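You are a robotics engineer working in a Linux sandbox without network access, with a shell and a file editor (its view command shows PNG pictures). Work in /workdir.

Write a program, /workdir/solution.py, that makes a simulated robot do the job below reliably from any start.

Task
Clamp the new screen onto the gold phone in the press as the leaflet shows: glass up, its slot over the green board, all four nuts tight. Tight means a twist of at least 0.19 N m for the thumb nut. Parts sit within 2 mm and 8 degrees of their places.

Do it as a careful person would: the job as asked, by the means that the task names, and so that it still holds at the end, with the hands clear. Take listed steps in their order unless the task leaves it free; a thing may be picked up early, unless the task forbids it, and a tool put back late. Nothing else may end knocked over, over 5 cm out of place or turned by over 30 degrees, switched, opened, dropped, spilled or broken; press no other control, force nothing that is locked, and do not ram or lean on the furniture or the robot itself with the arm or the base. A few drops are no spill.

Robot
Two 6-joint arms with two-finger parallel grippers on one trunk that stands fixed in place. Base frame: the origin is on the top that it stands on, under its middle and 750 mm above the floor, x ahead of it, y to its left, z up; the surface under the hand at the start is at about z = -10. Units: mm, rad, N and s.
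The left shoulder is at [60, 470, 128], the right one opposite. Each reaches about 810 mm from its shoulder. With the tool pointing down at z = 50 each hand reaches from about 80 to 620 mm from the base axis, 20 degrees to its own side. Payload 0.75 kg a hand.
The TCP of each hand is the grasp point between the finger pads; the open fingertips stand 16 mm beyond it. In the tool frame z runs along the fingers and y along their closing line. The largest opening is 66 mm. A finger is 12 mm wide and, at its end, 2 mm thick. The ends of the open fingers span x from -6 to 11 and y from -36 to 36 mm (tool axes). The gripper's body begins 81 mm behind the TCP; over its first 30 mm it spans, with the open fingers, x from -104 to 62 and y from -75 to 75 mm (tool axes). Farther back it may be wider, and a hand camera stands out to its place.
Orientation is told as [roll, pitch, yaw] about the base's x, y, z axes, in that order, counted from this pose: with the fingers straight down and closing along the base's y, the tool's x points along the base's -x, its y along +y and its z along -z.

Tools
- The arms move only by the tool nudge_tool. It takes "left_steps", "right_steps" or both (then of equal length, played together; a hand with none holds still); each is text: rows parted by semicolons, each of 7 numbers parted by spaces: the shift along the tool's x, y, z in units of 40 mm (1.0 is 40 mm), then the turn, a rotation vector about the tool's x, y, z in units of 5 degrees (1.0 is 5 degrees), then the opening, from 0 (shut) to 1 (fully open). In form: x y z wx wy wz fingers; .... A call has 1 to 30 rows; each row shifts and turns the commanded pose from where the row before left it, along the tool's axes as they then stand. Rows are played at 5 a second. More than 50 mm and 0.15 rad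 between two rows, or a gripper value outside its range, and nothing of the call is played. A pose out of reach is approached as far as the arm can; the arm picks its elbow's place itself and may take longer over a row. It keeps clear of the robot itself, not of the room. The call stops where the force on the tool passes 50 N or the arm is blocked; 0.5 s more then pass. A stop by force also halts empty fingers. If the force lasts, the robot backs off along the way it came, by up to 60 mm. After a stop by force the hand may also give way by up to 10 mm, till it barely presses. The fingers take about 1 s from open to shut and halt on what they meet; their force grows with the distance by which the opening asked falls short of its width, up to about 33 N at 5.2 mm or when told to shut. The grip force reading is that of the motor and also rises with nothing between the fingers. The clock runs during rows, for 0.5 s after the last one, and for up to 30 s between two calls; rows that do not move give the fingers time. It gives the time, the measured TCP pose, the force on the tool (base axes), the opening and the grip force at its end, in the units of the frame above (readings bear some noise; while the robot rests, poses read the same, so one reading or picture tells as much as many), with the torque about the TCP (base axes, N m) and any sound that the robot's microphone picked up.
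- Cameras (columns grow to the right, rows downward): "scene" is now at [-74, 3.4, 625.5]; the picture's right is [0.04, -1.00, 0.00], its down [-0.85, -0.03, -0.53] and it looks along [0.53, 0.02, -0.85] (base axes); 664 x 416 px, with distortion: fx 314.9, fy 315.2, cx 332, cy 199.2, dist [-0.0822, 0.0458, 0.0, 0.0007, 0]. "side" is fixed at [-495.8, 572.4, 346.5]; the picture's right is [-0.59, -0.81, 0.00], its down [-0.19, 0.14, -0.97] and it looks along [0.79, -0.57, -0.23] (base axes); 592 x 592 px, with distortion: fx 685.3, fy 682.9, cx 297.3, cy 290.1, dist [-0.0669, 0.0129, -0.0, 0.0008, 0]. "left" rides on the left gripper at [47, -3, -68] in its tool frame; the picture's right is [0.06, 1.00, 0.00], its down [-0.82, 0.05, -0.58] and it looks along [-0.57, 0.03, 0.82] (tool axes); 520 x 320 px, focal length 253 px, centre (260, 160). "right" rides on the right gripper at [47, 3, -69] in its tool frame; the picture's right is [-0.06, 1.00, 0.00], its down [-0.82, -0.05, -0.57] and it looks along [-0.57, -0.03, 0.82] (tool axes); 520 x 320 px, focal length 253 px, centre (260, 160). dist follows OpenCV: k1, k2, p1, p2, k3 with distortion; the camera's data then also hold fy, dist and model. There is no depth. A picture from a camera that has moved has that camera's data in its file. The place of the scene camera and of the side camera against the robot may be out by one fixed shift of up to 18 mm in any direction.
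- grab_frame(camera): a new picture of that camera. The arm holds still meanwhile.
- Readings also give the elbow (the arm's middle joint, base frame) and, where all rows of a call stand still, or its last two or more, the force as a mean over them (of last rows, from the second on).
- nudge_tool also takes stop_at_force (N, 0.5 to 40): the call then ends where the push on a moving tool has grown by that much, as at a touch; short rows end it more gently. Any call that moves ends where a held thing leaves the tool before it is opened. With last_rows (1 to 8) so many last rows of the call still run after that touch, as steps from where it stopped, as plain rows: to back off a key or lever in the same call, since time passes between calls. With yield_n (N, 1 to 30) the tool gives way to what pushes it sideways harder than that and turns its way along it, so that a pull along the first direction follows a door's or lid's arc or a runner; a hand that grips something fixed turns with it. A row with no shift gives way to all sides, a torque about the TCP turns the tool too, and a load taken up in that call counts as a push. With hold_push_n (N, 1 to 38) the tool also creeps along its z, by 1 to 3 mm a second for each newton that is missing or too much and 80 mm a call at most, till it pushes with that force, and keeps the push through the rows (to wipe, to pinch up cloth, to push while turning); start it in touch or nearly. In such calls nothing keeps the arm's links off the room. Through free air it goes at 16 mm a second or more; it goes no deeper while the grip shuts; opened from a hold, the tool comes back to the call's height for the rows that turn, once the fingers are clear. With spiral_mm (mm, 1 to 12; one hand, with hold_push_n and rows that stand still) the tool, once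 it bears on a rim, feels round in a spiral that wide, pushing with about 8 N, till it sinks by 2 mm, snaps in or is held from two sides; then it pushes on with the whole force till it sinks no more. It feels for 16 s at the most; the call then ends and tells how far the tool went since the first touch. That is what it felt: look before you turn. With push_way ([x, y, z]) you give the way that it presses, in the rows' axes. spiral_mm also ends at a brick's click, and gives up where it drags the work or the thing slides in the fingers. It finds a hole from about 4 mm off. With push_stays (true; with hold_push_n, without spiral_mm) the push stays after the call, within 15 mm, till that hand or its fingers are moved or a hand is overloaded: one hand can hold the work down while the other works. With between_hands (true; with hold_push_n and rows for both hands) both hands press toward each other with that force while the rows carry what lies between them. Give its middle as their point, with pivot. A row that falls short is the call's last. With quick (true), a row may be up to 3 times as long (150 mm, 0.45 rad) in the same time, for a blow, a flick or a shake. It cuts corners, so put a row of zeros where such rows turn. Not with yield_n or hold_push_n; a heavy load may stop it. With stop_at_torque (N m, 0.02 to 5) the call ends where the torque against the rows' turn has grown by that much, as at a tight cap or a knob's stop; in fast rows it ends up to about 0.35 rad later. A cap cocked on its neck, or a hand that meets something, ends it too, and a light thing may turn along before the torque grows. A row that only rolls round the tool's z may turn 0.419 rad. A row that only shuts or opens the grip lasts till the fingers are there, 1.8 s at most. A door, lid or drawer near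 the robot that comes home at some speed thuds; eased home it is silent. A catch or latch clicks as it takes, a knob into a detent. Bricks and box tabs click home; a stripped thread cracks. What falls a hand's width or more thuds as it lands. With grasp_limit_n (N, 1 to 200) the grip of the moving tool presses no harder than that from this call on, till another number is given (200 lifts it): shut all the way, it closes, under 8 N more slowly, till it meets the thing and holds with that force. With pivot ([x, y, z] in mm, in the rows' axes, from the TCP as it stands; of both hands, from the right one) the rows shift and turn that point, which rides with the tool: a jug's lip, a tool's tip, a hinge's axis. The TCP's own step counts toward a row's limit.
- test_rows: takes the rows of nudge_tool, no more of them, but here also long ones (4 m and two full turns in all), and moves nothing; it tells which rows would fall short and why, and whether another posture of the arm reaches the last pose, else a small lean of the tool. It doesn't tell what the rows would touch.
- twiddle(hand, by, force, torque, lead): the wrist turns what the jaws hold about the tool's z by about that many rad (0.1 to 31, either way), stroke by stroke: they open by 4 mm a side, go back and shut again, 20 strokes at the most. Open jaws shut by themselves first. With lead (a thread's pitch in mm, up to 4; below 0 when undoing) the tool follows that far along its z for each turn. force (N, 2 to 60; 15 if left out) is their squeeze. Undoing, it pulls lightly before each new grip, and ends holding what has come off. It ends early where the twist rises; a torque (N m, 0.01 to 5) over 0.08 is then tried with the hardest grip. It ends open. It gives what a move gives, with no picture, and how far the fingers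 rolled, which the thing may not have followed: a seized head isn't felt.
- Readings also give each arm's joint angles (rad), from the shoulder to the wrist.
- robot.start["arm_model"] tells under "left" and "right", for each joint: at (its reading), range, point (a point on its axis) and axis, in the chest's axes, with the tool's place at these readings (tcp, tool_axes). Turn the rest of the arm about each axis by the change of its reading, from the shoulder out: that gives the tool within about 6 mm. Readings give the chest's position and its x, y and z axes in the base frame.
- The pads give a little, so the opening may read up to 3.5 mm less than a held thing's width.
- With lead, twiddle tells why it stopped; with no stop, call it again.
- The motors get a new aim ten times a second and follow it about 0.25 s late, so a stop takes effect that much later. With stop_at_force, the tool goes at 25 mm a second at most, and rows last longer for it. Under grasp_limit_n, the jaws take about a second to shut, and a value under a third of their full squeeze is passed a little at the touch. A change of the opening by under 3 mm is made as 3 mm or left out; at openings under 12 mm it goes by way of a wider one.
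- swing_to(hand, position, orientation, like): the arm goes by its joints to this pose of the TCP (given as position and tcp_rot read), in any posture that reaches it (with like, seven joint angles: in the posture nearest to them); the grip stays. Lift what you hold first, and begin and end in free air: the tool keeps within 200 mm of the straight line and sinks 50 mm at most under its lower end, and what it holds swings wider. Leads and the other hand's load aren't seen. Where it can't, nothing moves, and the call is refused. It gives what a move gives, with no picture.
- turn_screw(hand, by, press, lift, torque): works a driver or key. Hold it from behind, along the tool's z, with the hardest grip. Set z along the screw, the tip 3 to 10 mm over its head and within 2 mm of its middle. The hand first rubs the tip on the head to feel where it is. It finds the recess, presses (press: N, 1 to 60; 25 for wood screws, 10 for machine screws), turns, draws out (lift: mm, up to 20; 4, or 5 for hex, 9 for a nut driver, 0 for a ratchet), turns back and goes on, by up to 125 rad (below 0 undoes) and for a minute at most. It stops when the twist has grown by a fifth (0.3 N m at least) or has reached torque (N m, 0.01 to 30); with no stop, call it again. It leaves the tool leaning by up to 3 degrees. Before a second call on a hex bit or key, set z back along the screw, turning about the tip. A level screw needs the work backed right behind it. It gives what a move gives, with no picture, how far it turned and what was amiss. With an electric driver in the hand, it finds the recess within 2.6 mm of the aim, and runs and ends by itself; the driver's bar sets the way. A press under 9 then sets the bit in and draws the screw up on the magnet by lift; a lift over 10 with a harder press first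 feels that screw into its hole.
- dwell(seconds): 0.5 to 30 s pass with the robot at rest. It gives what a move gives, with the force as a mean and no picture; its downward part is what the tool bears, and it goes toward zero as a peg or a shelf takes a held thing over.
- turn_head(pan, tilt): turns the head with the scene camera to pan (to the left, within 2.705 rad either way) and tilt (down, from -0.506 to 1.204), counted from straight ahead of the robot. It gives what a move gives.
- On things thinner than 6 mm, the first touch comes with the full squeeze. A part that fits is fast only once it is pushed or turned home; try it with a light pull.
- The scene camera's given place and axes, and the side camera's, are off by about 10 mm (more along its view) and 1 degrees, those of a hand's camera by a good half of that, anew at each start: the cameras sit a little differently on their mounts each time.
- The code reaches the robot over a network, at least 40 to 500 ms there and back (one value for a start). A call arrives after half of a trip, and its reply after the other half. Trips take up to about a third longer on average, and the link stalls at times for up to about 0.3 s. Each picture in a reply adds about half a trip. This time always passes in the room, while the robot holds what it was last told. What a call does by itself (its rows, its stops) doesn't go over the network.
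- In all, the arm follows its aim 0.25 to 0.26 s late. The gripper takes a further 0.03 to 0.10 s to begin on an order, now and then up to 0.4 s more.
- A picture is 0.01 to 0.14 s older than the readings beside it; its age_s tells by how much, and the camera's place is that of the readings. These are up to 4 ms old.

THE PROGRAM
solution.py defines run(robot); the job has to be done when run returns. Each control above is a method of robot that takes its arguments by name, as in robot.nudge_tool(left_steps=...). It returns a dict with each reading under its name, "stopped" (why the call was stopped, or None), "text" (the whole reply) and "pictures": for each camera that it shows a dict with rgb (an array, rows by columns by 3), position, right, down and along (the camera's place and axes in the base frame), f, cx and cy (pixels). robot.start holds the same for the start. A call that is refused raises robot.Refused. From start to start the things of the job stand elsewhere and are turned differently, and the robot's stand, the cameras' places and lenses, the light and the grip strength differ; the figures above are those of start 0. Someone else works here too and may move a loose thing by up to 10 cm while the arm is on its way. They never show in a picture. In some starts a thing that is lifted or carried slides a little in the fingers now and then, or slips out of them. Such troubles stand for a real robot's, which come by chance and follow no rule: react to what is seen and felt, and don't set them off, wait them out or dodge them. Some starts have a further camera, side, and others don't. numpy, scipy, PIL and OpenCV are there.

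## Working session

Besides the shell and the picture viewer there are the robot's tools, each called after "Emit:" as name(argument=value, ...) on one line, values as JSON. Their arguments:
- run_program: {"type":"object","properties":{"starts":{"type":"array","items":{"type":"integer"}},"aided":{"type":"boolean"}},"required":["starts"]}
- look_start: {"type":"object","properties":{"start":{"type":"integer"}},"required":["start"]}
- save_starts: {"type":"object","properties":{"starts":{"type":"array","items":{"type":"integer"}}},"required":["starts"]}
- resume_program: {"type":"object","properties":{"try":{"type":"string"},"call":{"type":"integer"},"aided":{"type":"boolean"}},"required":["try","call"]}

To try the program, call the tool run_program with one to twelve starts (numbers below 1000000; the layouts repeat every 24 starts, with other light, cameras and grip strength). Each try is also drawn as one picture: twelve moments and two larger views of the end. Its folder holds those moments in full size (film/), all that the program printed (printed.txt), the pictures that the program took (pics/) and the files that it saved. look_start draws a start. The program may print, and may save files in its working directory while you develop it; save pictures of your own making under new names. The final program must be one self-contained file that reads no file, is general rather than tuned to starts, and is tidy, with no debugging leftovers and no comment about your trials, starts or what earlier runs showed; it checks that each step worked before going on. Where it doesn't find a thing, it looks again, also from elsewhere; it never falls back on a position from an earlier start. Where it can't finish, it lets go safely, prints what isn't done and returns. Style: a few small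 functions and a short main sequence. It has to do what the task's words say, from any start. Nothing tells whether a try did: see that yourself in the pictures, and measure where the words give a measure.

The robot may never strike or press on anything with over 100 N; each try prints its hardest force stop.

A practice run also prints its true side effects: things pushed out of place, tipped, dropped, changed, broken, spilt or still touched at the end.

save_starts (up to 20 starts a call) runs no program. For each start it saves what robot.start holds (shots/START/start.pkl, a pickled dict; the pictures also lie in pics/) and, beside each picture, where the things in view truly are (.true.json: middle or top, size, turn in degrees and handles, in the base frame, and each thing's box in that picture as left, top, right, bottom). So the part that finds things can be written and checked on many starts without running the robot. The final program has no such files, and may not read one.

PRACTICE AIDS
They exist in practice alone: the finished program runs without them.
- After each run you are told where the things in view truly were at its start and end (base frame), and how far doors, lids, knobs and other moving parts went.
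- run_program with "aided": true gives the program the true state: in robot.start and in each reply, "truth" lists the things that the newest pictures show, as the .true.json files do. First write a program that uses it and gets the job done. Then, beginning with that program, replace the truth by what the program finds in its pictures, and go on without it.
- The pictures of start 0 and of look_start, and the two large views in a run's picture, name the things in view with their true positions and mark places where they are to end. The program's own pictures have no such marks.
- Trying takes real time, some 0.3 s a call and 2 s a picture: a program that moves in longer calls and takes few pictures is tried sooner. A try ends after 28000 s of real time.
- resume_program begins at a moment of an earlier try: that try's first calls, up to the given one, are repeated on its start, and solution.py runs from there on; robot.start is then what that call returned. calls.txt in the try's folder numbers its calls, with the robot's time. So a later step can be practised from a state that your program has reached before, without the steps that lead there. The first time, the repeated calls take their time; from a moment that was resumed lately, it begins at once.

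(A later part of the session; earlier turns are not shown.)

```bash
cd /workdir && wc -l src/*.py && cat src/a_core.py
```

```text
  599 src/a_core.py
   66 src/b_find.py
   98 src/c_calib.py
  361 src/d_world.py
  124 src/e_plan.py
  261 src/f_act.py
  192 src/g_nuts.py
   82 src/h_job.py
 1783 total
"""Clamp a new screen onto a phone in a screw press, in the order of the press's leaflet.

Lengths are in mm and angles in rad. Poses are 4 x 4 matrices. A part's frame lies at the middle of
its underside. A hand's frame lies between the fingertips, with z toward the wrist and x away from
the hand's camera. The kit's measures are nominal; their common scale is measured at each start.
"""
from collections import namedtuple
from contextlib import suppress
from copy import copy
from itertools import islice, product

import cv2
import numpy as np
from numpy import pi
from numpy.linalg import inv, norm
from scipy.linalg import block_diag
from scipy.optimize import least_squares
from scipy.spatial.transform import Rotation


class Trouble(Exception):
    """A step did not work out."""


# ---------------------------------------------------------------- poses

def pose(place=(0, 0, 0), turn=(0, 0, 0)):
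    frame = np.eye(4)
    frame[:3, :3] = cv2.Rodrigues(np.array(turn, float))[0]
    frame[:3, 3] = place
    return frame


def level(place, yaw=0.0):
    return pose(place, (0, 0, yaw))


def from_axes(place, axes):
    return pose(place, Rotation.from_matrix(np.transpose(axes)).as_rotvec())


def twist(frame):
    return np.r_[frame[:3, 3], Rotation.from_matrix(frame[:3, :3]).as_rotvec()]


def apply(frame, points):
    return np.asarray(points) @ frame[:3, :3].T + frame[:3, 3]


def raised(frame, height):
    return pose((0, 0, height)) @ frame


def at_height(frame, height):
    return raised(frame, height - frame[2, 3])


def sized(frame, scale):
    return pose(frame[:3, 3] * (scale - 1)) @ frame


def bearing(vector):
    return np.arctan2(vector[1], vector[0])


def wrapped(angle):
    return (angle + pi) % (2 * pi) - pi


def apart(a, b):
    return norm(a[:2, 3] - b[:2, 3])


def spread(*deviations):
    return np.diag(np.square(deviations))


# ---------------------------------------------------------------- shapes

# Colours weigh a picture's red, green, blue and shine.
DARK = np.array([-1, -1, -1, 0]) / 3
GOLD = np.array([0.5, 0.3, -0.8, 0])
BLUE = np.array([-0.5, -0.2, 0.7, 0])
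RED = np.array([0.8, -0.7, -0.1, 0])
GREEN = np.array([-0.6, 0.8, -0.2, 0])
YELLOW = np.array([0.26, 0.66, -0.68, 0])
SHINE = np.array([0, 0, 0, 0.7])

DECK = 14
HOLES = [(68.5, 0), (50, 36), (50, -36), (-50, 36), (-50, -36), (-68.5, 0)]
STUDS = [(31, 48), (-31, -48), (31, -48), (-31, 48)]
STUD_TOP = 72
SLABS = {"phone": (124, 59, 8), "screen": (123.5, 58.5, 2.4), "pad": (123, 58, 6),
         "plate": (123, 58, 10), "bar": (122, 18, 10), "tray": (120, 74, 14), "cradle": (102, 47, 11),
         "press": (180, 124, DECK)}
ROUNDS = {"peg": [(9, 5.8), (30, 5.8), (36, 3.6)], "washer": [(0, 9.55), (6, 9.55)],
          "nut": [(3.8, 13.3), (12.8, 13.3), (14, 11.5)]}
STACK = {"phone": 2, "screen": 10, "pad": 12.4, "plate": 18.4}
PIN = 2.8
TOPPLED = pose((-20, 0, 6), (0, pi / 2, 0))
SLOPE = pose(turn=(0, -pi / 3, 0))


def block(xs, ys, zs):
    return np.stack(np.meshgrid(xs, ys, zs), -1).reshape(-1, 3)


def ring(x, y, z, radius, count=24):
    turn = np.arange(count) * 2 * pi / count
    return np.c_[x + radius * np.cos(turn), y + radius * np.sin(turn), np.full(count, z)]


def oblong(length, width, z, radius=0.01, x=0.0):
    turn = (np.arange(4)[:, None] + np.linspace(0, 1, 5)).ravel() * pi / 2
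    signs = np.repeat([(1, 1), (-1, 1), (-1, -1), (1, -1)], 5, axis=0)
    corners = signs * (length / 2 - radius, width / 2 - radius) + (x, 0)
    return np.c_[corners + radius * np.c_[np.cos(turn), np.sin(turn)], np.full(20, z)]


def edges(line, colour, count, closed=True):
    """Rows of point, tangent and the colour that the line's left side has more of."""
    line = np.vstack([line, line[:1]]) if closed else np.array(line, float)
    steps = np.diff(line, axis=0)
    ends = np.cumsum(norm(steps, axis=1))
    along = (np.arange(count) + 0.5) / count * ends[-1]
    index = np.searchsorted(ends, along)
    tangents = steps[index] / norm(steps[index], axis=1, keepdims=True)
    points = line[index + 1] - tangents * (ends[index] - along)[:, None]
    return np.c_[points, tangents, np.tile(colour, (count, 1))]


def silhouette(points, eye):
    """The points that bound a convex body, anticlockwise as the eye sees them."""
    back = (eye - points.mean(0)) / norm(eye - points.mean(0))
    across = np.cross((0.1, 1, 0.2), back)
    rays = (points - eye) / ((eye - points) @ back)[:, None]
    plane = np.c_[rays @ across, rays @ np.cross(back, across)]
    return points[cv2.convexHull(np.float32(plane * 1000), returnPoints=False).ravel()]


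def hidden(spots, points, eye):
    """Which of these spots the eye sees within the bounds of a convex body, or close beside them."""
    rays = silhouette(points, eye) - eye
    outward = np.cross(rays, np.roll(rays, -1, axis=0))
    return ((spots - eye) @ outward.T < 2 * norm(outward, axis=1)).all(1)


def body(kind):
    if kind == "toppled peg":
        return apply(TOPPLED, np.vstack([body("peg"), ring(0, 0, 0, PIN)]))
    if kind == "leaflet":
        return apply(SLOPE, block((5, 220), (-216, 216), 0))
    if kind in ROUNDS:
        return np.vstack([ring(0, 0, z, radius) for z, radius in ROUNDS[kind]])
    length, width, height = SLABS[kind]
    return np.vstack([oblong(length, width, z, 8 if 50 < width < 60 else 1) for z in (0, height)])


def press_edges(eye):
    rim = edges(oblong(180, 124, DECK), BLUE, 120)
    rim[np.cross(eye - rim[:, :3], rim[:, 3:6])[:, 2] > 0, 6:] -= 0.7 * DARK
    found = [rim, edges(oblong(116, 52, DECK + 2), DARK, 60)]
    found += [edges(ring(x, y, DECK, 2.95), DARK, 10) for x, y in HOLES]
    for x, y in STUDS:
        side = np.cross((0, 0, 1), eye - (x, y, 0))
        side *= 4.05 / norm(side)
        low, high = np.array([x, y, DECK + 35]), np.array([x, y, DECK + 47])
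        found += [edges([low + side, high + side], -DARK, 5, False),
                  edges([high - side, low - side], -DARK, 5, False)]
    return found


def peg_edges(eye):
    pin = edges(silhouette(np.vstack([ring(0, 0, z, PIN) for z in (0.5, 9)]), eye), GOLD, 20)
    points = pin[:, :3]
    crossing = points + (eye - points) * (9 - points[:, 2:]) / np.maximum(eye[2] - points[:, 2:], 1e-6)
    return [edges(silhouette(body("peg"), eye), GOLD, 48),
            pin[(points[:, 2] < 8) & (norm(crossing[:, :2], axis=1) > 6.5)]]


def outline(kind, eye):
    """The edges of a thing that an eye in its frame sees."""
    if kind == "press":
        return np.vstack(press_edges(eye))
    if kind == "peg":
        return np.vstack(peg_edges(eye))
    if kind == "toppled peg":
        rows = outline("peg", apply(inv(TOPPLED), eye))
        return np.c_[apply(TOPPLED, rows[:, :3]), rows[:, 3:6] @ TOPPLED[:3, :3].T, [SHINE] * len(rows)]
    if kind == "leaflet":
        line = apply(SLOPE, [(150, 216, 0), (0, 216, 0), (0, -216, 0), (150, -216, 0)])
        return edges(line, BLUE - DARK, 70, False)
    if kind == "corner":
        return edges([(-450, 0, 0), (0, 0, 0), (0, 300, 0)], GOLD, 80, False)
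    top = body(kind)[:, 2].max()
    face = body(kind)[body(kind)[:, 2] == top]
    if kind == "washer":
        shaded = norm(eye) < 180  # under the hand, its face is no brighter than its side
        rim = (silhouette(body(kind), eye), YELLOW) if shaded else (ring(0, 0, top, 9.9), GOLD - DARK)
        found = [edges(*rim, 48), edges(ring(0, 0, top, 4.3), DARK, 16)]
    elif kind == "nut":
        found = [edges(silhouette(body(kind), eye), DARK + BLUE, 48), edges(ring(0, 0, top, 4.25), DARK, 12)]
    elif kind == "phone":
        found = [edges(oblong(118, 54, top, 6), 0.6 * DARK + BLUE, 60),
                 edges(oblong(67.5, 40.2, top, 1, -11.6), DARK, 32),
                 edges(oblong(22.7, 43.5, top, x=43.2), GREEN, 32)]
    elif kind == "screen":
        found = [edges(face, BLUE - DARK, 60), edges(oblong(92, 51.5, top), DARK, 60),
                 edges(oblong(2.6, 19, top, 1.2, 53.8), DARK, 14)]
    elif kind == "bar":
        found = [edges(silhouette(body(kind), eye), RED, 70)]
        found += [edges(ring(x, 0, top, 4.1), DARK, 12) for x in (-48, 48)]
    elif kind == "tray":
        found = [edges(face, -DARK, 50)]
        found += [edges(ring(x, y, top, 3.5), DARK, 6) for x in (-42, 0, 42) for y in (-21, 21)]
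    elif kind == "pad":
        found = [edges(silhouette(body(kind), eye), BLUE, 90)]
    else:
        found = [edges(face, BLUE - 0.4 * DARK, 90)]
    return np.vstack(found)


def finger_corners(width, side, up):
    """A finger's section, up from its tip: near outer, near inner, far inner and far outer corner."""
    near, far = -8.25 - 0.2 * up, 1.7 + 0.362 * up
    inner, outer = side * (width / 2 + 0.1 * up), side * (width / 2 + 1.65 + 0.436 * up)
    return np.array([(near, outer, up), (near, inner, up), (far, inner, up), (far, outer, up)])


def finger_edges(width):
    found = []
    for side in (1, -1):
        tip, root = finger_corners(width, side, 0), finger_corners(width, side, 36)
        for line, count in (([root[0], tip[0]], 24), (tip[1:3], 10), ([tip[2], root[2]], 24)):
            found.append(edges(line[::side], DARK, count, False))
    return np.vstack(found)


# ---------------------------------------------------------------- pictures

EDGE_BIAS = 0.25


class View:
    """A picture with the pose of its camera. Its shine is what is golder or brighter than the ground around."""

    def __init__(self, picture, camera, fingers=()):
        rgb = cv2.GaussianBlur(np.float32(picture["rgb"]), (0, 0), 0.7)
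        self.camera = camera
        self.focal = np.array([picture["f"], picture.get("fy", picture["f"])])
        self.centre = np.array([picture["cx"], picture["cy"]]) - 0.5
        self.lens = picture.get("dist", (0, 0))
        self.free = np.pad(np.ones_like(rgb[4:, 4:, 0]), 2)
        self.free = self.without(fingers).free
        ground = np.uint8(np.where(self.free[..., None], rgb, np.median(rgb[self.free > 0], axis=0)))
        ground = cv2.medianBlur(ground, min(int(50 * self.focal[0] / abs(self.eye[2])), 150) | 1)
        excess = np.log((rgb + 12) / (ground + 12.0))
        shine = np.tanh(2.5 * np.maximum(excess @ np.c_[GOLD, -DARK][:3], 0).sum(-1))
        shine = cv2.morphologyEx(shine, cv2.MORPH_CLOSE, np.ones((3, 3)))
        self.image = np.float32(np.dstack([rgb + 12, 100 * np.exp(shine)]))
        self.log = np.log(self.image)

    @property
    def eye(self):
        return self.camera[:3, 3]

    def pixels(self, points):
        local = apply(inv(self.camera), points)
        flat = local[..., :2] / np.maximum(local[..., 2:], 1)
        square = np.minimum((flat ** 2).sum(-1, keepdims=True), 2)
        return flat * (1 + self.lens[0] * square + self.lens[1] * square ** 2) * self.focal + self.centre

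    @staticmethod
    def read(image, pixels):
        """The image's values at these pixels; zero outside it."""
        spots = np.float32(pixels).reshape(-1, 2)
        padded = np.resize(spots, (len(spots) // 512 + 1, 512, 2))
        values = cv2.remap(image, padded, None, cv2.INTER_LINEAR).reshape(-1, *image.shape[2:])
        return values[:len(spots)].reshape(pixels.shape[:-1] + image.shape[2:])

    def without(self, bodies):
        """This view, with what lies behind these convex bodies left out of all fits."""
        view = copy(self)
        view.free = self.free.copy()
        for points in bodies:
            hull = cv2.convexHull(np.int32(np.clip(self.pixels(points), -9999, 9999)))
            cv2.fillConvexPoly(view.free, hull, 0)
            cv2.polylines(view.free, [hull], True, 0, 7)
        return view

    def edge_gaps(self, spots, normals, colours, reach):
        """How far along each normal an edge lies, which spots are in view and which have an edge."""
        steps = np.arange(-reach - 1, reach + 1.1, 0.5)
        strip = self.read(self.image, spots[:, None] + steps[:, None] * normals[:, None])
        slope = (strip[:, :-2] - strip[:, 2:]) / (strip.mean(1, keepdims=True) + 1)
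        strength, steps = np.einsum("nsc,nc->ns", slope, colours), steps[1:-1]
        low, mid, high = strength[:, :-2], strength[:, 1:-1], strength[:, 2:]
        peaks = mid * (mid >= low) * (mid >= high) * np.exp(-0.5 * (steps[1:-1] / reach) ** 2)
        best = np.arange(len(spots)), peaks.argmax(1)
        shift = (low - high)[best] / np.minimum((low - 2 * mid + high)[best], -1e-9) / 4
        gaps = steps[1:-1][best[1]] + np.clip(shift, -0.5, 0.5)
        seen = self.read(self.free, spots) > 0.99
        return gaps, seen, seen & (peaks[best] > 0.02)

    def fit(self, shape, guess, doubt, slop, about=None):
        """The pose near the guess at which a shape's edges meet the picture's.

        doubt is the guess's covariance as a twist in its own frame, or in the frame `about`; slop is
        how far its edges may lie from their places. Also gives the share of the edges in view that
        are met, and the doubt that is left.
        """
        about = guess if about is None else about
        inside, prior, state = inv(about) @ guess, block_diag(inv(doubt), EDGE_BIAS ** -2), np.zeros(7)
        widest = max(slop * self.focal[0] / norm(self.eye - guess[:3, 3]), 2.5)

        def placed(x):
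            return about @ pose(x[:3], x[3:6]) @ inside

        for reach in [*np.geomspace(widest, 2, 2 + int(2.5 * np.log(widest / 2))), 2]:
            rows = shape(apply(inv(placed(state)), self.eye))
            spots = self.pixels(apply(placed(state), rows[:, :3]))
            along = self.pixels(apply(placed(state), rows[:, :3] + 0.1 * rows[:, 3:6])) - spots
            normals = along[:, ::-1] * (-1, 1) / (norm(along, axis=1, keepdims=True) + 1e-9)
            gaps, seen, found = self.edge_gaps(spots + state[6] * normals, normals, rows[:, 6:], reach)
            moved = [self.pixels(apply(placed(state + step), rows[:, :3])) for step in np.eye(7)[:6] * 1e-4]
            slopes = np.c_[((moved - spots) * normals).sum(-1).T * 1e4, np.ones(len(rows))]
            step = np.zeros(7)
            for _ in range(8):
                weights = found / (1 + ((gaps - slopes @ step) * 4 / reach) ** 2)
                weights *= 4 * min(1, 30 / (weights.sum() + 1))
                left = inv(slopes.T * weights @ slopes + prior)
                step = left @ (slopes.T * weights @ gaps - prior @ state)
            state += step
        met = found & (abs(gaps - slopes @ step) < 0.9)
        return placed(state), met.sum() / max(seen.sum(), 10, 0.1 * len(rows)), left[:6, :6]

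    def match(self, shape, eye, places, yaws, gap):
        """Scores a shape, seen from this eye, at many level poses by the contrast across its edges."""
        rows = shape(eye)
        inward = np.cross(eye - rows[:, :3], rows[:, 3:6])
        inward *= gap / norm(inward, axis=1, keepdims=True)
        pairs = np.array([rows[:, :3] + inward, rows[:, :3] - inward])
        scores, chosen = np.zeros(len(places)), np.arange(len(places))
        for stride in (5, 1):
            x, y, z = np.moveaxis(pairs[:, ::stride], -1, 0)
            for part in np.array_split(chosen, len(chosen) // 4000 + 1):
                cos, sin = np.cos(yaws[part, None, None]), np.sin(yaws[part, None, None])
                turned = np.stack([cos * x - sin * y, sin * x + cos * y, z + 0 * cos], -1)
                spots = self.pixels(turned + places[part, None, None])
                values, seen = self.read(self.log, spots), self.read(self.free, spots).min(1) > 0.99
                contrast = np.tanh(((values[:, 0] - values[:, 1]) * rows[::stride, 6:]).sum(-1) / 0.2)
                scores[part] = (contrast * seen).sum(1) / np.maximum(seen.sum(1), 0.7 * x.shape[1])
            chosen = np.argsort(-scores)[:1500] if stride > 1 else chosen[np.argsort(-scores[chosen])]
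        return [(level(places[index], yaws[index]), scores[index]) for index in chosen]


# ---------------------------------------------------------------- arms

TIPS = pose((0, 0, 16), (0, pi, 0))
FULL_OPENING = 66
WRIST = (0, 0, 216)
PADS = np.array([-2.5, 0, 0])
SPAN = 599
GRIPPER = np.vstack([block((-62, -46, -31), (-21, -7, 7, 21), (68, 97)),
                     block((-32, 0, 32), np.linspace(-75, 75, 11), (97, 130)),
                     block((55, 80, 104), (-30, 0, 30), (108, 150))]
                    + [ring(0, 0, z, 48, 10) for z in (170, 220, 260)])


def finger_bodies(width):
    for side in (1, -1):
        corners = [finger_corners(width, side, up) for up in (0, 45)]
        yield np.vstack(corners + [corners[1] + (-8, 0, 5)])
        yield block((-22, 16), side * (width / 2 + np.array([8, 34])), (56, 85))


def camera_of(picture):
    return from_axes(picture["position"], [picture[axis] for axis in ("right", "down", "along")])


class Arm:
    """An arm with the errors of its joints' zeros and of its camera's mount taken out."""

    def __init__(self, robot, name):
        model, used = robot.start["arm_model"][name], [0, 1, 3, 4, 5, 6]
        chest = np.array(robot.start["chest position"])
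        self.robot, self.name, self.side = robot, name, 1 if name == "left" else -1
        self.zero, self.axes = np.array(model["at"])[used], np.array(model["axis"])[used]
        self.axes /= norm(self.axes, axis=1, keepdims=True)
        self.pivots = np.array(model["point"])[used] + chest
        self.home = from_axes(model["tcp"] + chest, model["tool_axes"]) @ TIPS
        self.limits = np.array(model["range"])[used]
        self.offsets, self.lead, self.opening = np.zeros(6), np.zeros(6), FULL_OPENING
        self.note(robot.start)
        self.mount = inv(self.hand) @ camera_of(robot.start["pictures"][name])
        self.told_mount, self.snaps = self.mount, 1

    def forward(self, joints):
        """The hand's pose at these joint angles, and its Jacobian."""
        frame, axes, pivots = np.eye(4), [], []
        for axis, pivot, angle in zip(self.axes, self.pivots, joints - self.zero):
            axes.append(frame[:3, :3] @ axis)
            pivots.append(apply(frame, pivot))
            frame = frame @ pose(pivot, axis * angle) @ pose(-pivot)
        frame = frame @ self.home
        return frame, np.c_[np.cross(axes, frame[:3, 3] - pivots), axes].T

    def solve(self, target, joints):
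        for _ in range(60):
            frame, jacobian = self.forward(joints)
            step = np.linalg.solve(jacobian, np.r_[(target - frame)[:3, 3], twist(target @ inv(frame))[3:]])
            joints = joints + step / max(1, abs(step).max() / 0.3)
            if abs(step).max() < 1e-5:
                return joints
        raise Trouble("a pose is out of the %s arm's reach" % self.name)

    def note(self, reply):
        place, angles = reply[self.name + "_position"], reply[self.name + "_tcp_rot"]
        tool = pose(place, Rotation.from_euler("xyz", angles).as_rotvec()) @ pose(turn=(0, pi, 0))
        self.joints = self.solve(tool @ TIPS, np.delete(reply[self.name + "_joint angles"], 2))
        self.width, self.stopped = reply[self.name + "_width"], reply.get("stopped")
        self.support, self.held_off = reply[self.name + "_wrist_force"][2], "robot's body" in reply.get("text", "")
        *self.tipping, self.torque = reply[self.name + "_wrist_torque"]

    @property
    def hand(self):
        return self.forward(self.joints + self.offsets)[0]

    @property
    def roll(self):
        return self.side * self.joints[5]

    def outward(self, frame):
        """The way from the shoulder to the wrist with the hand at this pose."""
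        return apply(frame, WRIST) - self.pivots[1]

    def within_reach(self, frame):
        """This pose, drawn in as far as the arm needs, or pushed out till the elbow is clear of the wall."""
        way, radii = self.outward(frame), np.arange(160, 400, 5)
        heading = way[:2] / norm(way[:2])
        lean = np.arctan2(way[2], radii) + np.arccos(np.minimum(np.hypot(way[2], radii) / SPAN, 1)) + 0.28
        nearest = radii[np.argmax(50 * abs(heading[0]) - 320 * np.cos(lean) * heading[1] < 125)]
        radius = np.clip(norm(way[:2]), nearest, np.sqrt(max(SPAN ** 2 - way[2] ** 2, 0)))
        return pose((*heading * radius - way[:2], 0)) @ frame

    def posture(self, frame):
        """The motor angles that put the hand at this pose."""
        joints = self.solve(frame, np.array([bearing(self.outward(frame)), 0.4, 1.4, 0, 1.4, 0]))
        if wrapped(joints[4]) < 0:
            joints = self.solve(frame, joints * (1, 1, 1, 1, -1, 1) + (0, 0, 0, pi, 0, pi))
        return wrapped(joints - self.offsets)

    def reaches(self, frame):
        """Whether the arm can hold this pose clear of its joints' limits and of a straight wrist."""
        if apart(self.within_reach(frame), frame) > 2:
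            return False
        try:
            joints = self.posture(frame)
        except Trouble:
            return False
        inside = (self.limits[:, 0] + 0.07 < joints) & (joints < self.limits[:, 1] - 0.07)
        return inside.all() and joints[2] > 0.3 and abs(joints[3]) < 1.7 and joints[4] > 0.4

    def allowed(self, over, frame, margin):
        """Whether the robot lets the arm come down to a pose near its body, and stray this far from it."""
        strays = [self.within_reach(pose(place) @ frame) for place in ring(0, 0, -2 - margin / 2, margin, 4)]
        path = [*np.linspace(self.joints + self.lead, self.posture(over), 6), *map(self.posture, strays)]
        reply = self.robot.test_rows(**self.steps((*self.row(a, b), 1) for a, b in zip(path, path[1:])))
        short_rows, _, reason = reply["text"].partition("(")
        return "robot's body" not in reason or set(short_rows).isdisjoint("56789")

    def sight_line(self, frame):
        """Points on the way from the camera to the fingertips, with the hand at this pose."""
        return apply(frame, np.linspace(self.mount[:3, 3], PADS - (0, 0, 8), 25)[:18])

    def viewpoint(self, point, height, back, swing=0.0):
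        """A pose that shows a point between the fingers, from about this far above and back from it."""
        place = apply(level(point, bearing(point - self.pivots[1]) + swing), (-back, 0, height))
        for _ in range(4):
            way = point - place
            pitch = 0.4 - np.arctan2(norm(way[:2]), height)
            frame = self.within_reach(level(place, bearing(way)) @ pose(turn=(0, pitch, 0)))
            place = frame[:3, 3]
        return frame

    def slack(self):
        """How far each joint's command has to lead it before friction lets it move."""
        stretch = (norm(self.outward(self.hand)[:2]) / 575) ** 2
        return np.array([3.5, 6 + 9 * stretch, 5 + 4 * stretch, 1.5, 1.5, 4]) / 1000

    def route(self, joints, target, pace):
        """Motor angles along a straight line; the wrist rolls the way that stays within its range."""
        start, goal = self.forward(joints + self.offsets)[0], self.posture(target)
        roll = goal[5] - joints[5]
        end = self.forward(np.r_[goal[:5], joints[5]] + self.offsets)[0]
        shift, turn = (end - start)[:3, 3], twist(inv(start) @ end)[3:]
        count = int(np.ceil(1.25 * max(norm(shift) / pace, (norm(turn) + abs(roll)) / 0.125) + 1e-9))
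        path, joints = [], joints + self.offsets
        for share in np.arange(1, count + 1) / count:
            share -= np.sin(2 * pi * share) / (8 * pi)
            joints = self.solve(pose(shift * share) @ start @ pose(turn=turn * share), joints)
            path.append(joints - self.offsets + np.eye(6)[5] * roll * share)
        return path

    def row(self, start, end):
        """The step between two sets of motor angles, in nudge_tool's units."""
        tools = [self.forward(joints)[0] @ inv(TIPS) for joints in (start, end)]
        return twist(inv(tools[0]) @ tools[1]) / np.repeat([40, np.radians(5)], 3)

    def steps(self, rows):
        return {self.name + "_steps": "; ".join(" ".join("%.5f" % value for value in row) for row in rows)}

    def send(self, rows, aim, options):
        self.note(self.robot.nudge_tool(**self.steps(rows), **options))
        self.lead = np.zeros(6) if self.stopped else aim - self.joints

    def play(self, aims, **options):
        """Leads the joints' commands through these angles, from the present command on."""
        path = [self.joints + self.lead]
        for aim in aims:
            shift, turn = norm(self.row(path[-1], aim).reshape(2, 3), axis=1)
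            path += list(np.linspace(path[-1], aim, 2 + int(max(shift / 1.2, turn / 1.65)))[1:])
        for start in range(0, len(path) - 1, 30):
            part = path[start:start + 31]
            rows = [(*self.row(a, b), self.opening / FULL_OPENING) for a, b in zip(part, part[1:])]
            self.send(rows, part[-1], options)
            if self.stopped:
                break

    def push(self, *targets, pace=35, **options):
        """Moves along straight lines, on which the hand may meet something."""
        slack, path, lead, aims = self.slack(), [self.joints], self.lead, []
        for target in targets:
            path += self.route(path[-1], target, pace)
            path += path[-1:] * 2
        for start, end in zip(path, path[1:]):
            lead = np.clip(lead + 8 * (end - start), -slack, slack)
            aims += [end + lead] if aims else [start + lead, end + lead]
        self.play(aims + aims[-1:], **options)
        return lead

    def move(self, *targets, pace=35):
        """Moves through free air, where nothing but friction keeps the joints from their commands."""
        self.lead = self.push(*targets, pace=pace)
        if self.stopped:
            raise Trouble("the %s arm was stopped: %s" % (self.name, self.stopped))

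    def travel(self, target, height):
        """Goes to a pose, crossing the table no lower than this height."""
        low = [frame for frame in (self.hand, target) if frame[2, 3] < height - 5]
        self.move(*(self.within_reach(at_height(frame, height)) for frame in low), target)

    def trim(self, point, shift):
        """Shifts a point of the hand's frame sideways, by the wrist alone."""
        frame, jacobian = self.forward(self.joints + self.offsets)
        lever = frame[:3, :3] @ point
        slopes = (jacobian[:3] + np.cross(jacobian[3:].T, lever).T)[:2, 3:5]
        lead = self.lead
        self.play([self.joints + lead + np.r_[0, 0, 0, np.linalg.solve(slopes, shift), 0]] * 3)
        self.lead = lead
        self.snap()

    def swivel(self, point, angle):
        """Turns the hand clockwise about a point of its frame."""
        aim = self.joints + self.lead
        self.play([self.solve(self.forward(aim)[0] @ level(point, -angle) @ pose(-point), aim)])

    def ease(self):
        """Takes the push out of the joints' commands."""
        self.play([self.joints])

    def bear(self, force, **options):
        """Pushes down; a little backward too, or else slanting fingers would slide ahead."""
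        way = inv(self.hand @ inv(TIPS))[:3, :3] @ (*self.hand[:2, 2] / 2, -1)
        self.play([self.joints + self.lead] * 8, hold_push_n=force, push_way=(way / norm(way)).tolist(), **options)

    def grip(self, opening, **options):
        self.opening = min(opening, FULL_OPENING)
        self.play([self.joints + self.lead] * 2, **options)

    def turn(self, angle):
        """Rolls the wrist clockwise."""
        count = int(abs(angle) / 0.415) + 1
        row = (0, 0, 0, 0, 0, np.degrees(angle / count) / 5, self.opening / FULL_OPENING)
        self.send([row] * count, self.joints + self.lead - np.eye(6)[5] * self.side * angle, {})

    def snap(self):
        """A picture from the hand; its camera's place also gives the finest reading of the joints."""
        picture = self.robot.grab_frame(camera=self.name)["pictures"][self.name]
        self.snaps += 1
        drift = twist(inv(self.forward(self.joints)[0] @ self.told_mount) @ camera_of(picture)) / self.snaps
        self.told_mount = self.told_mount @ pose(drift[:3], drift[3:])
        self.joints = self.solve(camera_of(picture) @ inv(self.told_mount), self.joints)
        return picture

    def look(self):
        picture = self.snap()
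        fingers = [apply(self.hand, points) for points in finger_bodies(self.width)]
        return View(picture, self.hand @ self.mount, fingers)
```

```bash
cd /workdir && cat src/e_plan.py
```

```text
# ---------------------------------------------------------------- choosing how to move a part

WIDTHS = {"peg": 11.6, "washer": 20, "nut": 26, **{kind: size[1] for kind, size in SLABS.items()}}
PITCHES = [0, -0.15, -0.3, 0.3, -0.45, 0.45, -0.6, 0.6, -0.72, 0.72]
OVER_PEGS, OVER_STUDS = 45, 82
MARGIN = 9
Move = namedtuple("Move", "cost arm thing style pick goals")


def hand_cloud(opening):
    fingers = [finger_corners(opening, side, up) for side in (1, -1) for up in range(0, 66, 8)]
    middles = [(corners[:2] + corners[:1:-1]) / 2 for corners in fingers]
    return np.vstack([GRIPPER, *fingers, *middles])


def width_of(thing, grip):
    """A thing's width between the fingers, which may hold a toppled peg by its ends."""
    return thing.scale * (ROUNDS["peg"][-1][0] if abs(grip[1, 2]) > 0.7 else WIDTHS[thing.part])


def opening_for(thing, grip=pose()):
    return min(width_of(thing, grip) + 12, FULL_OPENING)


def variants(part, frame):
    """The poses in which a part looks as it does in this one."""
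    count = 24 if part in ROUNDS else 1 if part == "screen" else 2
    return [frame @ level((0, 0, 0), 2 * pi * index / count) for index in range(count)]


def handholds(kind):
    """The places in a thing's frame at which the fingers may take it, each with its cost."""
    if kind == "toppled peg":
        return [(level((4, 0, 0)), 0)] + [(level((-2, y, -2), pi / 2), 1 + abs(y) / 2) for y in (0, 2.5, -2.5)]
    return [(level((x, 0, 0)), abs(x) / 5) for x in ((0, 18, -18, 35, -35) if kind in SLABS else (0,))]


def grasps(bench, thing, pitch, handhold):
    """The hand's poses at which it takes a thing with its fingers so pitched; a peg is held above the stack."""
    peg = 17 if bench.missing("phone") else 21 if bench.missing("screen") else 23
    heights = {"peg": peg * thing.scale, "toppled peg": 3 - 4 * abs(pitch), "screen": -1.5, "pad": 1,
               "plate": 2, "bar": 3.5, "washer": -1}
    middle = thing.frame @ handhold
    lowest = middle[2, 3] - abs(middle[2, 1]) * WIDTHS[thing.part] / 2
    height = max(heights.get(thing.kind, 0), bench.table - lowest - 0.5) + 6 * abs(np.sin(pitch))
    tilt = pose((0, 0, height), (0, pitch, 0)) @ pose((2.5 + 3 * np.tan(pitch) * (thing.kind != "peg"), 0, 0))
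    return [frame @ tilt for frame in variants("peg" if thing.kind in ROUNDS else "slab", middle)]


def ranked(bench, arm, hands, opening, solids, height):
    """Yields the cost and pose of those hand poses that are clear and in reach, the easiest first."""
    cloud, costed = hand_cloud(opening), []
    for hand in hands:
        over = raised(hand, max(bench.table + height - hand[2, 3], 10))
        span = max(norm(arm.outward(hand)), norm(arm.outward(over)))
        if span < SPAN:
            points = apply(hand, cloud)
            room = np.r_[gaps(points, solids), points[:len(GRIPPER), 2].min() - bench.table]
            roll = wrapped(bearing(np.cross(hand[:3, 1], (0, 0, 1))) - bearing(arm.outward(hand)))
            cost = 8 * np.exp(-room / 3).sum() + 0.25 * abs(roll) + max(0, span - 555) / 20
            cost += 3 * np.arccos(np.clip(hand[2, 2], -1, 1)) + 1.5 * (gaps(arm.sight_line(hand), solids).min() < 5)
            cost += 2 * np.random.random() * (bench.setbacks > 1)  # what keeps failing is tried another way
            costed += [(cost, hand, over)] * int(room.min() > 0.5)
    for margin, (cost, hand, over) in product((MARGIN, 0), sorted(costed, key=lambda entry: entry[0])):
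        near = gaps(apply(hand, cloud), bench.own_body()).min() < 50 or arm.outward(hand)[0] < 70
        if (margin or near) and arm.reaches(hand) and arm.reaches(over):
            if not near or arm.allowed(over, hand, margin):
                yield cost + 4 * (not margin), hand


def ways_to_put(bench, arm, thing, grip, goals):
    hands, solids = [goal @ inv(grip) for goal in goals], bench.solids(without=thing)
    return ranked(bench, arm, hands, opening_for(thing, grip), solids, OVER_STUDS)


def best_move(bench, things, goals):
    """The easiest way to take one of these things to one of these poses with a single grasp."""
    best = Move(np.inf, *[None] * 5)
    for (handhold, extra), pitch, arm, thing in product(handholds(things[0].kind), PITCHES, bench.arms, things):
        if 3 * abs(pitch) + extra < best.cost:
            hands, solids = grasps(bench, thing, pitch, handhold), bench.solids(without=thing)
            picks = ranked(bench, arm, hands, opening_for(thing, inv(hands[0]) @ thing.upright()), solids, OVER_PEGS)
            for cost, pick in islice(picks, 1 if thing.kind in ROUNDS else 2):
                cost += extra + 0.3 * (arm is not bench.active) + 4 * (1 - thing.quality)
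                grip = inv(pick) @ thing.upright()
                cost += 4 * max(0, -grip[0, 2]) * (thing.part == "peg")  # leaning to the camera, it hides its pin
                if cost < best.cost:
                    cost += next(ways_to_put(bench, arm, thing, grip, goals), [np.inf])[0]
                if cost < best.cost:
                    best = Move(cost, arm, thing, (pitch, handhold), pick, goals)
    return best


def free_spots(bench, kind):
    """Yields a part at empty places of the table, those nearest to the press first."""
    solids = bench.solids() + [cradle.solid() for cradle in bench.cradle]
    places = sorted(block(range(130, 480, 35), range(-350, 280, 35), bench.table),
                    key=lambda place: norm(place - bench.press.frame[:3, 3]))
    for place, yaw in product(places, [0] if kind in ROUNDS else np.arange(8) * pi / 4):
        spot = Thing(kind, bench.scale, level(place, yaw))
        if gaps(np.vstack([spot.points(), (spot.points() + place) / 2]), solids).min() > 28:
            yield spot


def next_move(bench, things, goals):
    """A move to the goal, or else to a place on the table from which the goal is easier to reach."""
    upright = [thing for thing in things if thing.kind == thing.part]
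    if not upright:  # a toppled peg is first stood up
        goals = [goal for spot in islice(free_spots(bench, "peg"), 0, 24, 3) for goal in variants("peg", spot.frame)]
    things = upright or things
    best = best_move(bench, things, goals)
    relay = best.cost > 12 and best_move(bench, things, [thing.upright() for thing in things]).arm
    for spot in islice(free_spots(bench, things[0].kind), 40 if relay else 0):
        onward = best_move(bench, [spot], goals).cost
        if onward < (12 if upright else 8.5):
            move = best_move(bench, things, variants(spot.part, spot.upright()))
            if move.cost + onward + 2 < best.cost:
                return move
    if best.arm is None:
        bench.doubt(things[-1])
        raise Trouble("no grasp takes a %s to its place" % things[0].part)
    return best
```

```bash
cd /workdir && cat src/f_act.py
```

```text
# ---------------------------------------------------------------- handling parts

CARRY = 110
DRIFT = 0.6  # a hand that is pushed down strays away from its shoulder
SQUEEZE = {"screen": 12, "pad": 10, "phone": 20}


def above(bench, arm, frame):
    """The nearest pose over this one at which the hand and its load clear the low things."""
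    cloud = GRIPPER if bench.load is None else np.vstack([GRIPPER, bench.load.points()])
    lowest = min(frame[2, 3], apply(frame, cloud)[:, 2].min())
    return arm.within_reach(raised(frame, max(0, bench.table + CARRY - lowest)))


def carry(bench, arm, target):
    """Takes the hand to a place above a pose, over the low things and round the tall ones."""
    bench.use(arm)
    cloud = np.vstack([hand_cloud(arm.width)] + ([bench.load.points()] if bench.load else []))
    ends = [above(bench, arm, frame) for frame in (arm.hand, target)]
    round_about = [arm.within_reach(level((260, end[1, 3], end[2, 3]), bearing(end[:, 0]))) for end in ends]

    def room(way):
        path, solids = [arm.posture(way[0])], bench.fixtures()
        with suppress(Trouble):
            for frame in way[1:]:
                path += arm.route(path[-1], frame, 35)
            return min(gaps(apply(arm.forward(joints + arm.offsets)[0], cloud), solids).min() for joints in path)
        return -np.inf

    arm.move(*max([ends, [ends[0], *round_about, ends[1]]], key=lambda way: min(room(way), 12) - len(way)))


def aim(arm, point, place, tolerance):
    """Brings a point of the hand's frame over a place.

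    The arm never comes to rest twice at quite the same spot, so each further miss counts for less.
    """
    count = 1
    for _ in range(5):
        miss = (place - apply(arm.hand, point))[:2]
        if norm(miss) < tolerance * count:
            break
        if norm(miss) > 4:
            arm.move(pose((*miss, 0)) @ arm.hand)
        else:
            arm.trim(point, miss / count)
            count += 1


class Load:
    """A part in a hand."""

    def __init__(self, bench, arm, thing, grip):
        self.bench, self.arm, self.thing, self.part, self.grip = bench, arm, thing, thing.part, grip
        self.slide = spread(2, 0.3, {"pad": 0.1, "washer": 0.3}.get(self.part, 1), 0.005, 0.02, 0.005)
        self.doubt = self.slide / (4 if self.part == "peg" else (1, 1, 1, 1, 9, 1) if self.part in STACK else 1)

    @property
    def frame(self):
        return self.arm.hand @ self.grip

    def points(self):
        return apply(self.grip, body(self.part) * self.thing.scale)

    def fit(self, view, doubt, slop, swivel=0.0):
        """Fits the part's outline near its last place; the rubber pad is narrower in the grip."""
        hand, kind = self.arm.hand, self.part
        guess = hand @ pose(turn=(0, swivel, 0)) @ self.grip
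        return max((view.fit(scaled(kind, self.thing.scale * np.array([1, width, 1])), guess, doubt, slop, hand)
                    for width in ((0.97, 0.985, 0.955, 1) if kind == "pad" else (1,))), key=lambda fit: fit[1])

    def follow(self, view):
        """Follows the part where it has slid or swivelled in the fingers."""
        fits = [self.fit(view, self.doubt, 2 * self.doubt[0, 0] ** 0.5)]
        if fits[0][1] < 0.85:
            fits += [self.fit(view, self.slide, 4), self.fit(view, 9 * self.slide, 12)]
        if fits[0][1] < 0.5 and self.part == "peg":
            fits += [self.fit(view, spread(2, 0.3, 2, 0.005, 0.15, 0.005), 3, swivel)
                     for swivel in (0.3, -0.3, 0.6, -0.6, 0.9, -0.9)]
        frame, share, doubt = max(fits, key=lambda fit: fit[1] + 0.15 * (fit is fits[0]))
        if share > (0.85 if self.part == "peg" and frame is not fits[0][0] else 0.6):
            self.grip, self.doubt = inv(self.arm.hand) @ frame, doubt + self.slide / 25

    def look(self):
        """Checks on the part, unless a stud hides it; gives the view past it."""
        view = self.arm.look()
        if not holds(self.arm, self.thing, self.grip):
            raise Trouble("the %s is not in the hand" % self.part)
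        if self.bench.room(self.arm.sight_line(self.arm.hand)) > 4:
            self.follow(view)
        return view.without([apply(self.arm.hand, self.points())])


def holds(arm, thing, grip=pose()):
    return abs(arm.width + 1.5 - width_of(thing, grip)) < 4


def pick(bench, move):
    """Takes a thing up, if it still lies as the move has it; tells whether it did."""
    arm, thing, axis = move.arm, move.thing, move.thing.upright()[:3, 2]

    def target():
        return min(grasps(bench, thing, *move.style), key=lambda hand: norm((hand - move.pick)[:3, :3]))

    arm.opening = FULL_OPENING
    behind = above(bench, arm, move.pick @ pose((-35 * (thing.part in SLABS), 0, 0)))
    carry(bench, arm, behind if bench.room(apply(behind, hand_cloud(FULL_OPENING))) > 12 else move.pick)
    bench.update(arm.look())
    shift, turn = norm(twist(inv(move.pick) @ target()).reshape(2, 3), axis=1)
    if thing not in bench.seen:
        bench.doubt(thing)
    if thing not in bench.loose() or shift > 10 or turn > 0.3 or axis @ thing.upright()[:3, 2] < 0:
        return False
    arm.grip(opening_for(thing, inv(target()) @ thing.upright()))
    top = thing.points()[:, 2].max() + 6
    arm.move(above(bench, arm, target()), at_height(target(), max(bench.table + OVER_PEGS, top + 25)))
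    arm.move(at_height(target(), top))
    if not thing.refind(arm.look()):
        bench.doubt(thing)
        raise Trouble("the %s is not under the hand" % thing.part)
    aim(arm, PADS, apply(target(), PADS), 0.7 if thing.part in STACK else 1.5)
    flat = thing.kind == "screen" and thing.points()[:, 2].min() < bench.table + 4
    lower(arm, at_height(arm.hand, target()[2, 3] + (-0.5 if flat else 1.5)))
    if arm.hand[2, 3] > target()[2, 3] + 2 or not thing.refit(arm.look(), 3):
        raise Trouble("the fingers do not get round the %s" % thing.part)
    aim(arm, PADS, apply(target(), PADS), 1.5)
    grip = inv(target()) @ thing.upright()
    grip[[0, 2], 3] = (inv(arm.hand) @ thing.upright())[[0, 2], 3]
    arm.grip(0, grasp_limit_n=SQUEEZE.get(thing.part, 200))
    if arm.width > width_of(thing, grip) + 1:  # fingertips that bear on the table can stall
        arm.ease()
        arm.grip(0)
    if arm.width < 3:
        bench.doubt(thing)
    bench.take(thing)
    bench.load = Load(bench, arm, thing, grip)
    arm.move(raised(arm.hand, 25))
    bench.load.look()
    return True


def lower(arm, goal):
    """Lowers the hand to a pose with a gentle push; tells whether it got down that far."""
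    for beyond in (2.5, 4.5, 6.5):
        if arm.hand[2, 3] > goal[2, 3]:
            arm.push(raised(goal, -beyond))
        if arm.support > 8 or arm.stopped:
            break
    return arm.hand[2, 3] <= goal[2, 3]


def centre(bench, seat):
    """Sets the slab in the hand down anew till it lies in the middle of the room that the pegs leave it."""
    arm, part = bench.load.arm, bench.load.part
    for tolerance in (0.9, 1, 1.1, 1.3, 1.5, 1.7):
        arm.grip(0, grasp_limit_n=3)
        view, rest = arm.look(), arm.hand
        bench.see_press(view.without([apply(rest, bench.load.points())]))
        miss = bench.miss(view, part, seat)
        if not tolerance < norm(miss[:2]) < 5:
            break
        arm.grip(0, grasp_limit_n=SQUEEZE.get(part, 200))
        arm.move(raised(rest, 5))
        aim(arm, PADS, apply(rest, PADS) + 0.7 * miss, 0.4)
        lower(arm, at_height(arm.hand, rest[2, 3] + 1.5))


def release(bench):
    """Lets a part settle in a slack grip before the fingers open."""
    load, bench.load = bench.load, None
    load.arm.grip(0, grasp_limit_n=3)
    load.arm.grip(opening_for(load.thing, load.grip))
    load.arm.move(raised(load.arm.hand, max(bench.table + OVER_STUDS + 4 - load.arm.hand[2, 3], 35)))
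    load.arm.grip(FULL_OPENING)


def confirm(bench, part, seat):
    """Makes sure that a part lies on its seat, with further looks from above if need be."""
    arm, place = bench.active, apply(bench.press.frame, seat[:3, 3])
    bench.fitted.append((part, seat))
    for swing in (None, 0, 0.9, -0.9):
        if swing is not None:
            arm.travel(arm.viewpoint(place, 125, 40, swing), bench.table + CARRY + 5)
        view = arm.look()
        bench.see_press(view)
        if bench.seated(view, part, seat):
            return
    bench.fitted.pop()
    raise Trouble("the %s does not lie on its seat" % part)


def approach(bench, target, height):
    """Brings the load to this height over its seat; tells whether the press was seen on the way."""
    load, arm = bench.load, bench.load.arm
    carry(bench, arm, target())
    bench.press.forget()
    seen = bench.see_press(load.look())
    if seen or load.part != "peg":
        arm.move(raised(target(), max(height + 14, bench.table + OVER_STUDS - 5 - target()[2, 3])))
        arm.move(raised(target(), height))
        seen = bench.see_press(load.look()) or seen
    return seen


def fit_in(bench, seats):
    """Puts the part in the hand onto one of these seats, which are given in the press's frame."""
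    load, arm, part = bench.load, bench.load.arm, bench.load.part
    planned = next(ways_to_put(bench, arm, load.thing, load.grip, bench.press.frame @ seats), None)
    if planned is None:
        raise Trouble("the %s lies too far off in the hand" % part)
    seat = min(seats, key=lambda seat: norm(bench.press.frame @ seat @ inv(load.grip) - planned[1]))

    def target():
        return bench.press.frame @ seat @ inv(load.grip)

    depth = (DECK if part == "peg" else DECK + 27 if part in STACK else STUD_TOP) * bench.scale - seat[2, 3]
    if not approach(bench, target, depth + 4):
        bench.find_press()
        if not approach(bench, target, depth + 4) and part == "peg":
            raise Trouble("the press is not where it was")
    for search in (0, 0, 1.2, -1.2, 2.2, -2.2):
        short = apply(level((0, 0, 0), bearing(arm.outward(target()))), (-DRIFT, 0, 0))
        place = (bench.press.frame @ seat)[:3, 3] + short + search * arm.hand[:3, 0]
        aim(arm, load.grip[:3, 3], place, 0.35 if part == "peg" else 0.5)
        last = -0.7 if part in ROUNDS else 2 + max(0, load.grip[2, 3])  # fingertips under a slab land on the stack
        aimed = arm.hand
        for height in np.linspace(depth - 1.2, last, int(depth // 15) + 2):
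            if not lower(arm, at_height(arm.hand if part == "peg" else aimed, target()[2, 3] + height)):
                break
        if part in ("peg", "nut"):
            load.look()
        off = inv(bench.press.frame @ seat) @ load.frame
        if off[2, 2] < 0.97:
            raise Trouble("the %s has turned in the fingers" % part)
        if off[2, 3] < (2 + abs(search) / 3 if part == "nut" else max(3.5, depth - 9)) and norm(off[:2, 3]) < 4:
            if part in ("pad", "plate"):
                centre(bench, seat)
            release(bench)
            return confirm(bench, part, seat)
        arm.move(raised(arm.hand, 12))
        arm.move(raised(target(), depth + 4))
        bench.see_press(load.look())
    raise Trouble("the %s does not go in" % part)


def set_down(bench, goals):
    """Puts the part in the hand on the table at one of these poses, if it can."""
    load, arm = bench.load, bench.load.arm
    for _, planned in ways_to_put(bench, arm, load.thing, load.grip, goals):
        goal = planned @ load.grip
        carry(bench, arm, planned)
        arm.move(raised(planned, 30))
        load.follow(arm.look())
        arm.move(raised(goal @ inv(load.grip), 10))
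        lower(arm, at_height(arm.hand, (goal @ inv(load.grip))[2, 3] + 1.5))
        release(bench)
        bench.update(arm.look())
        return True
    return False
```

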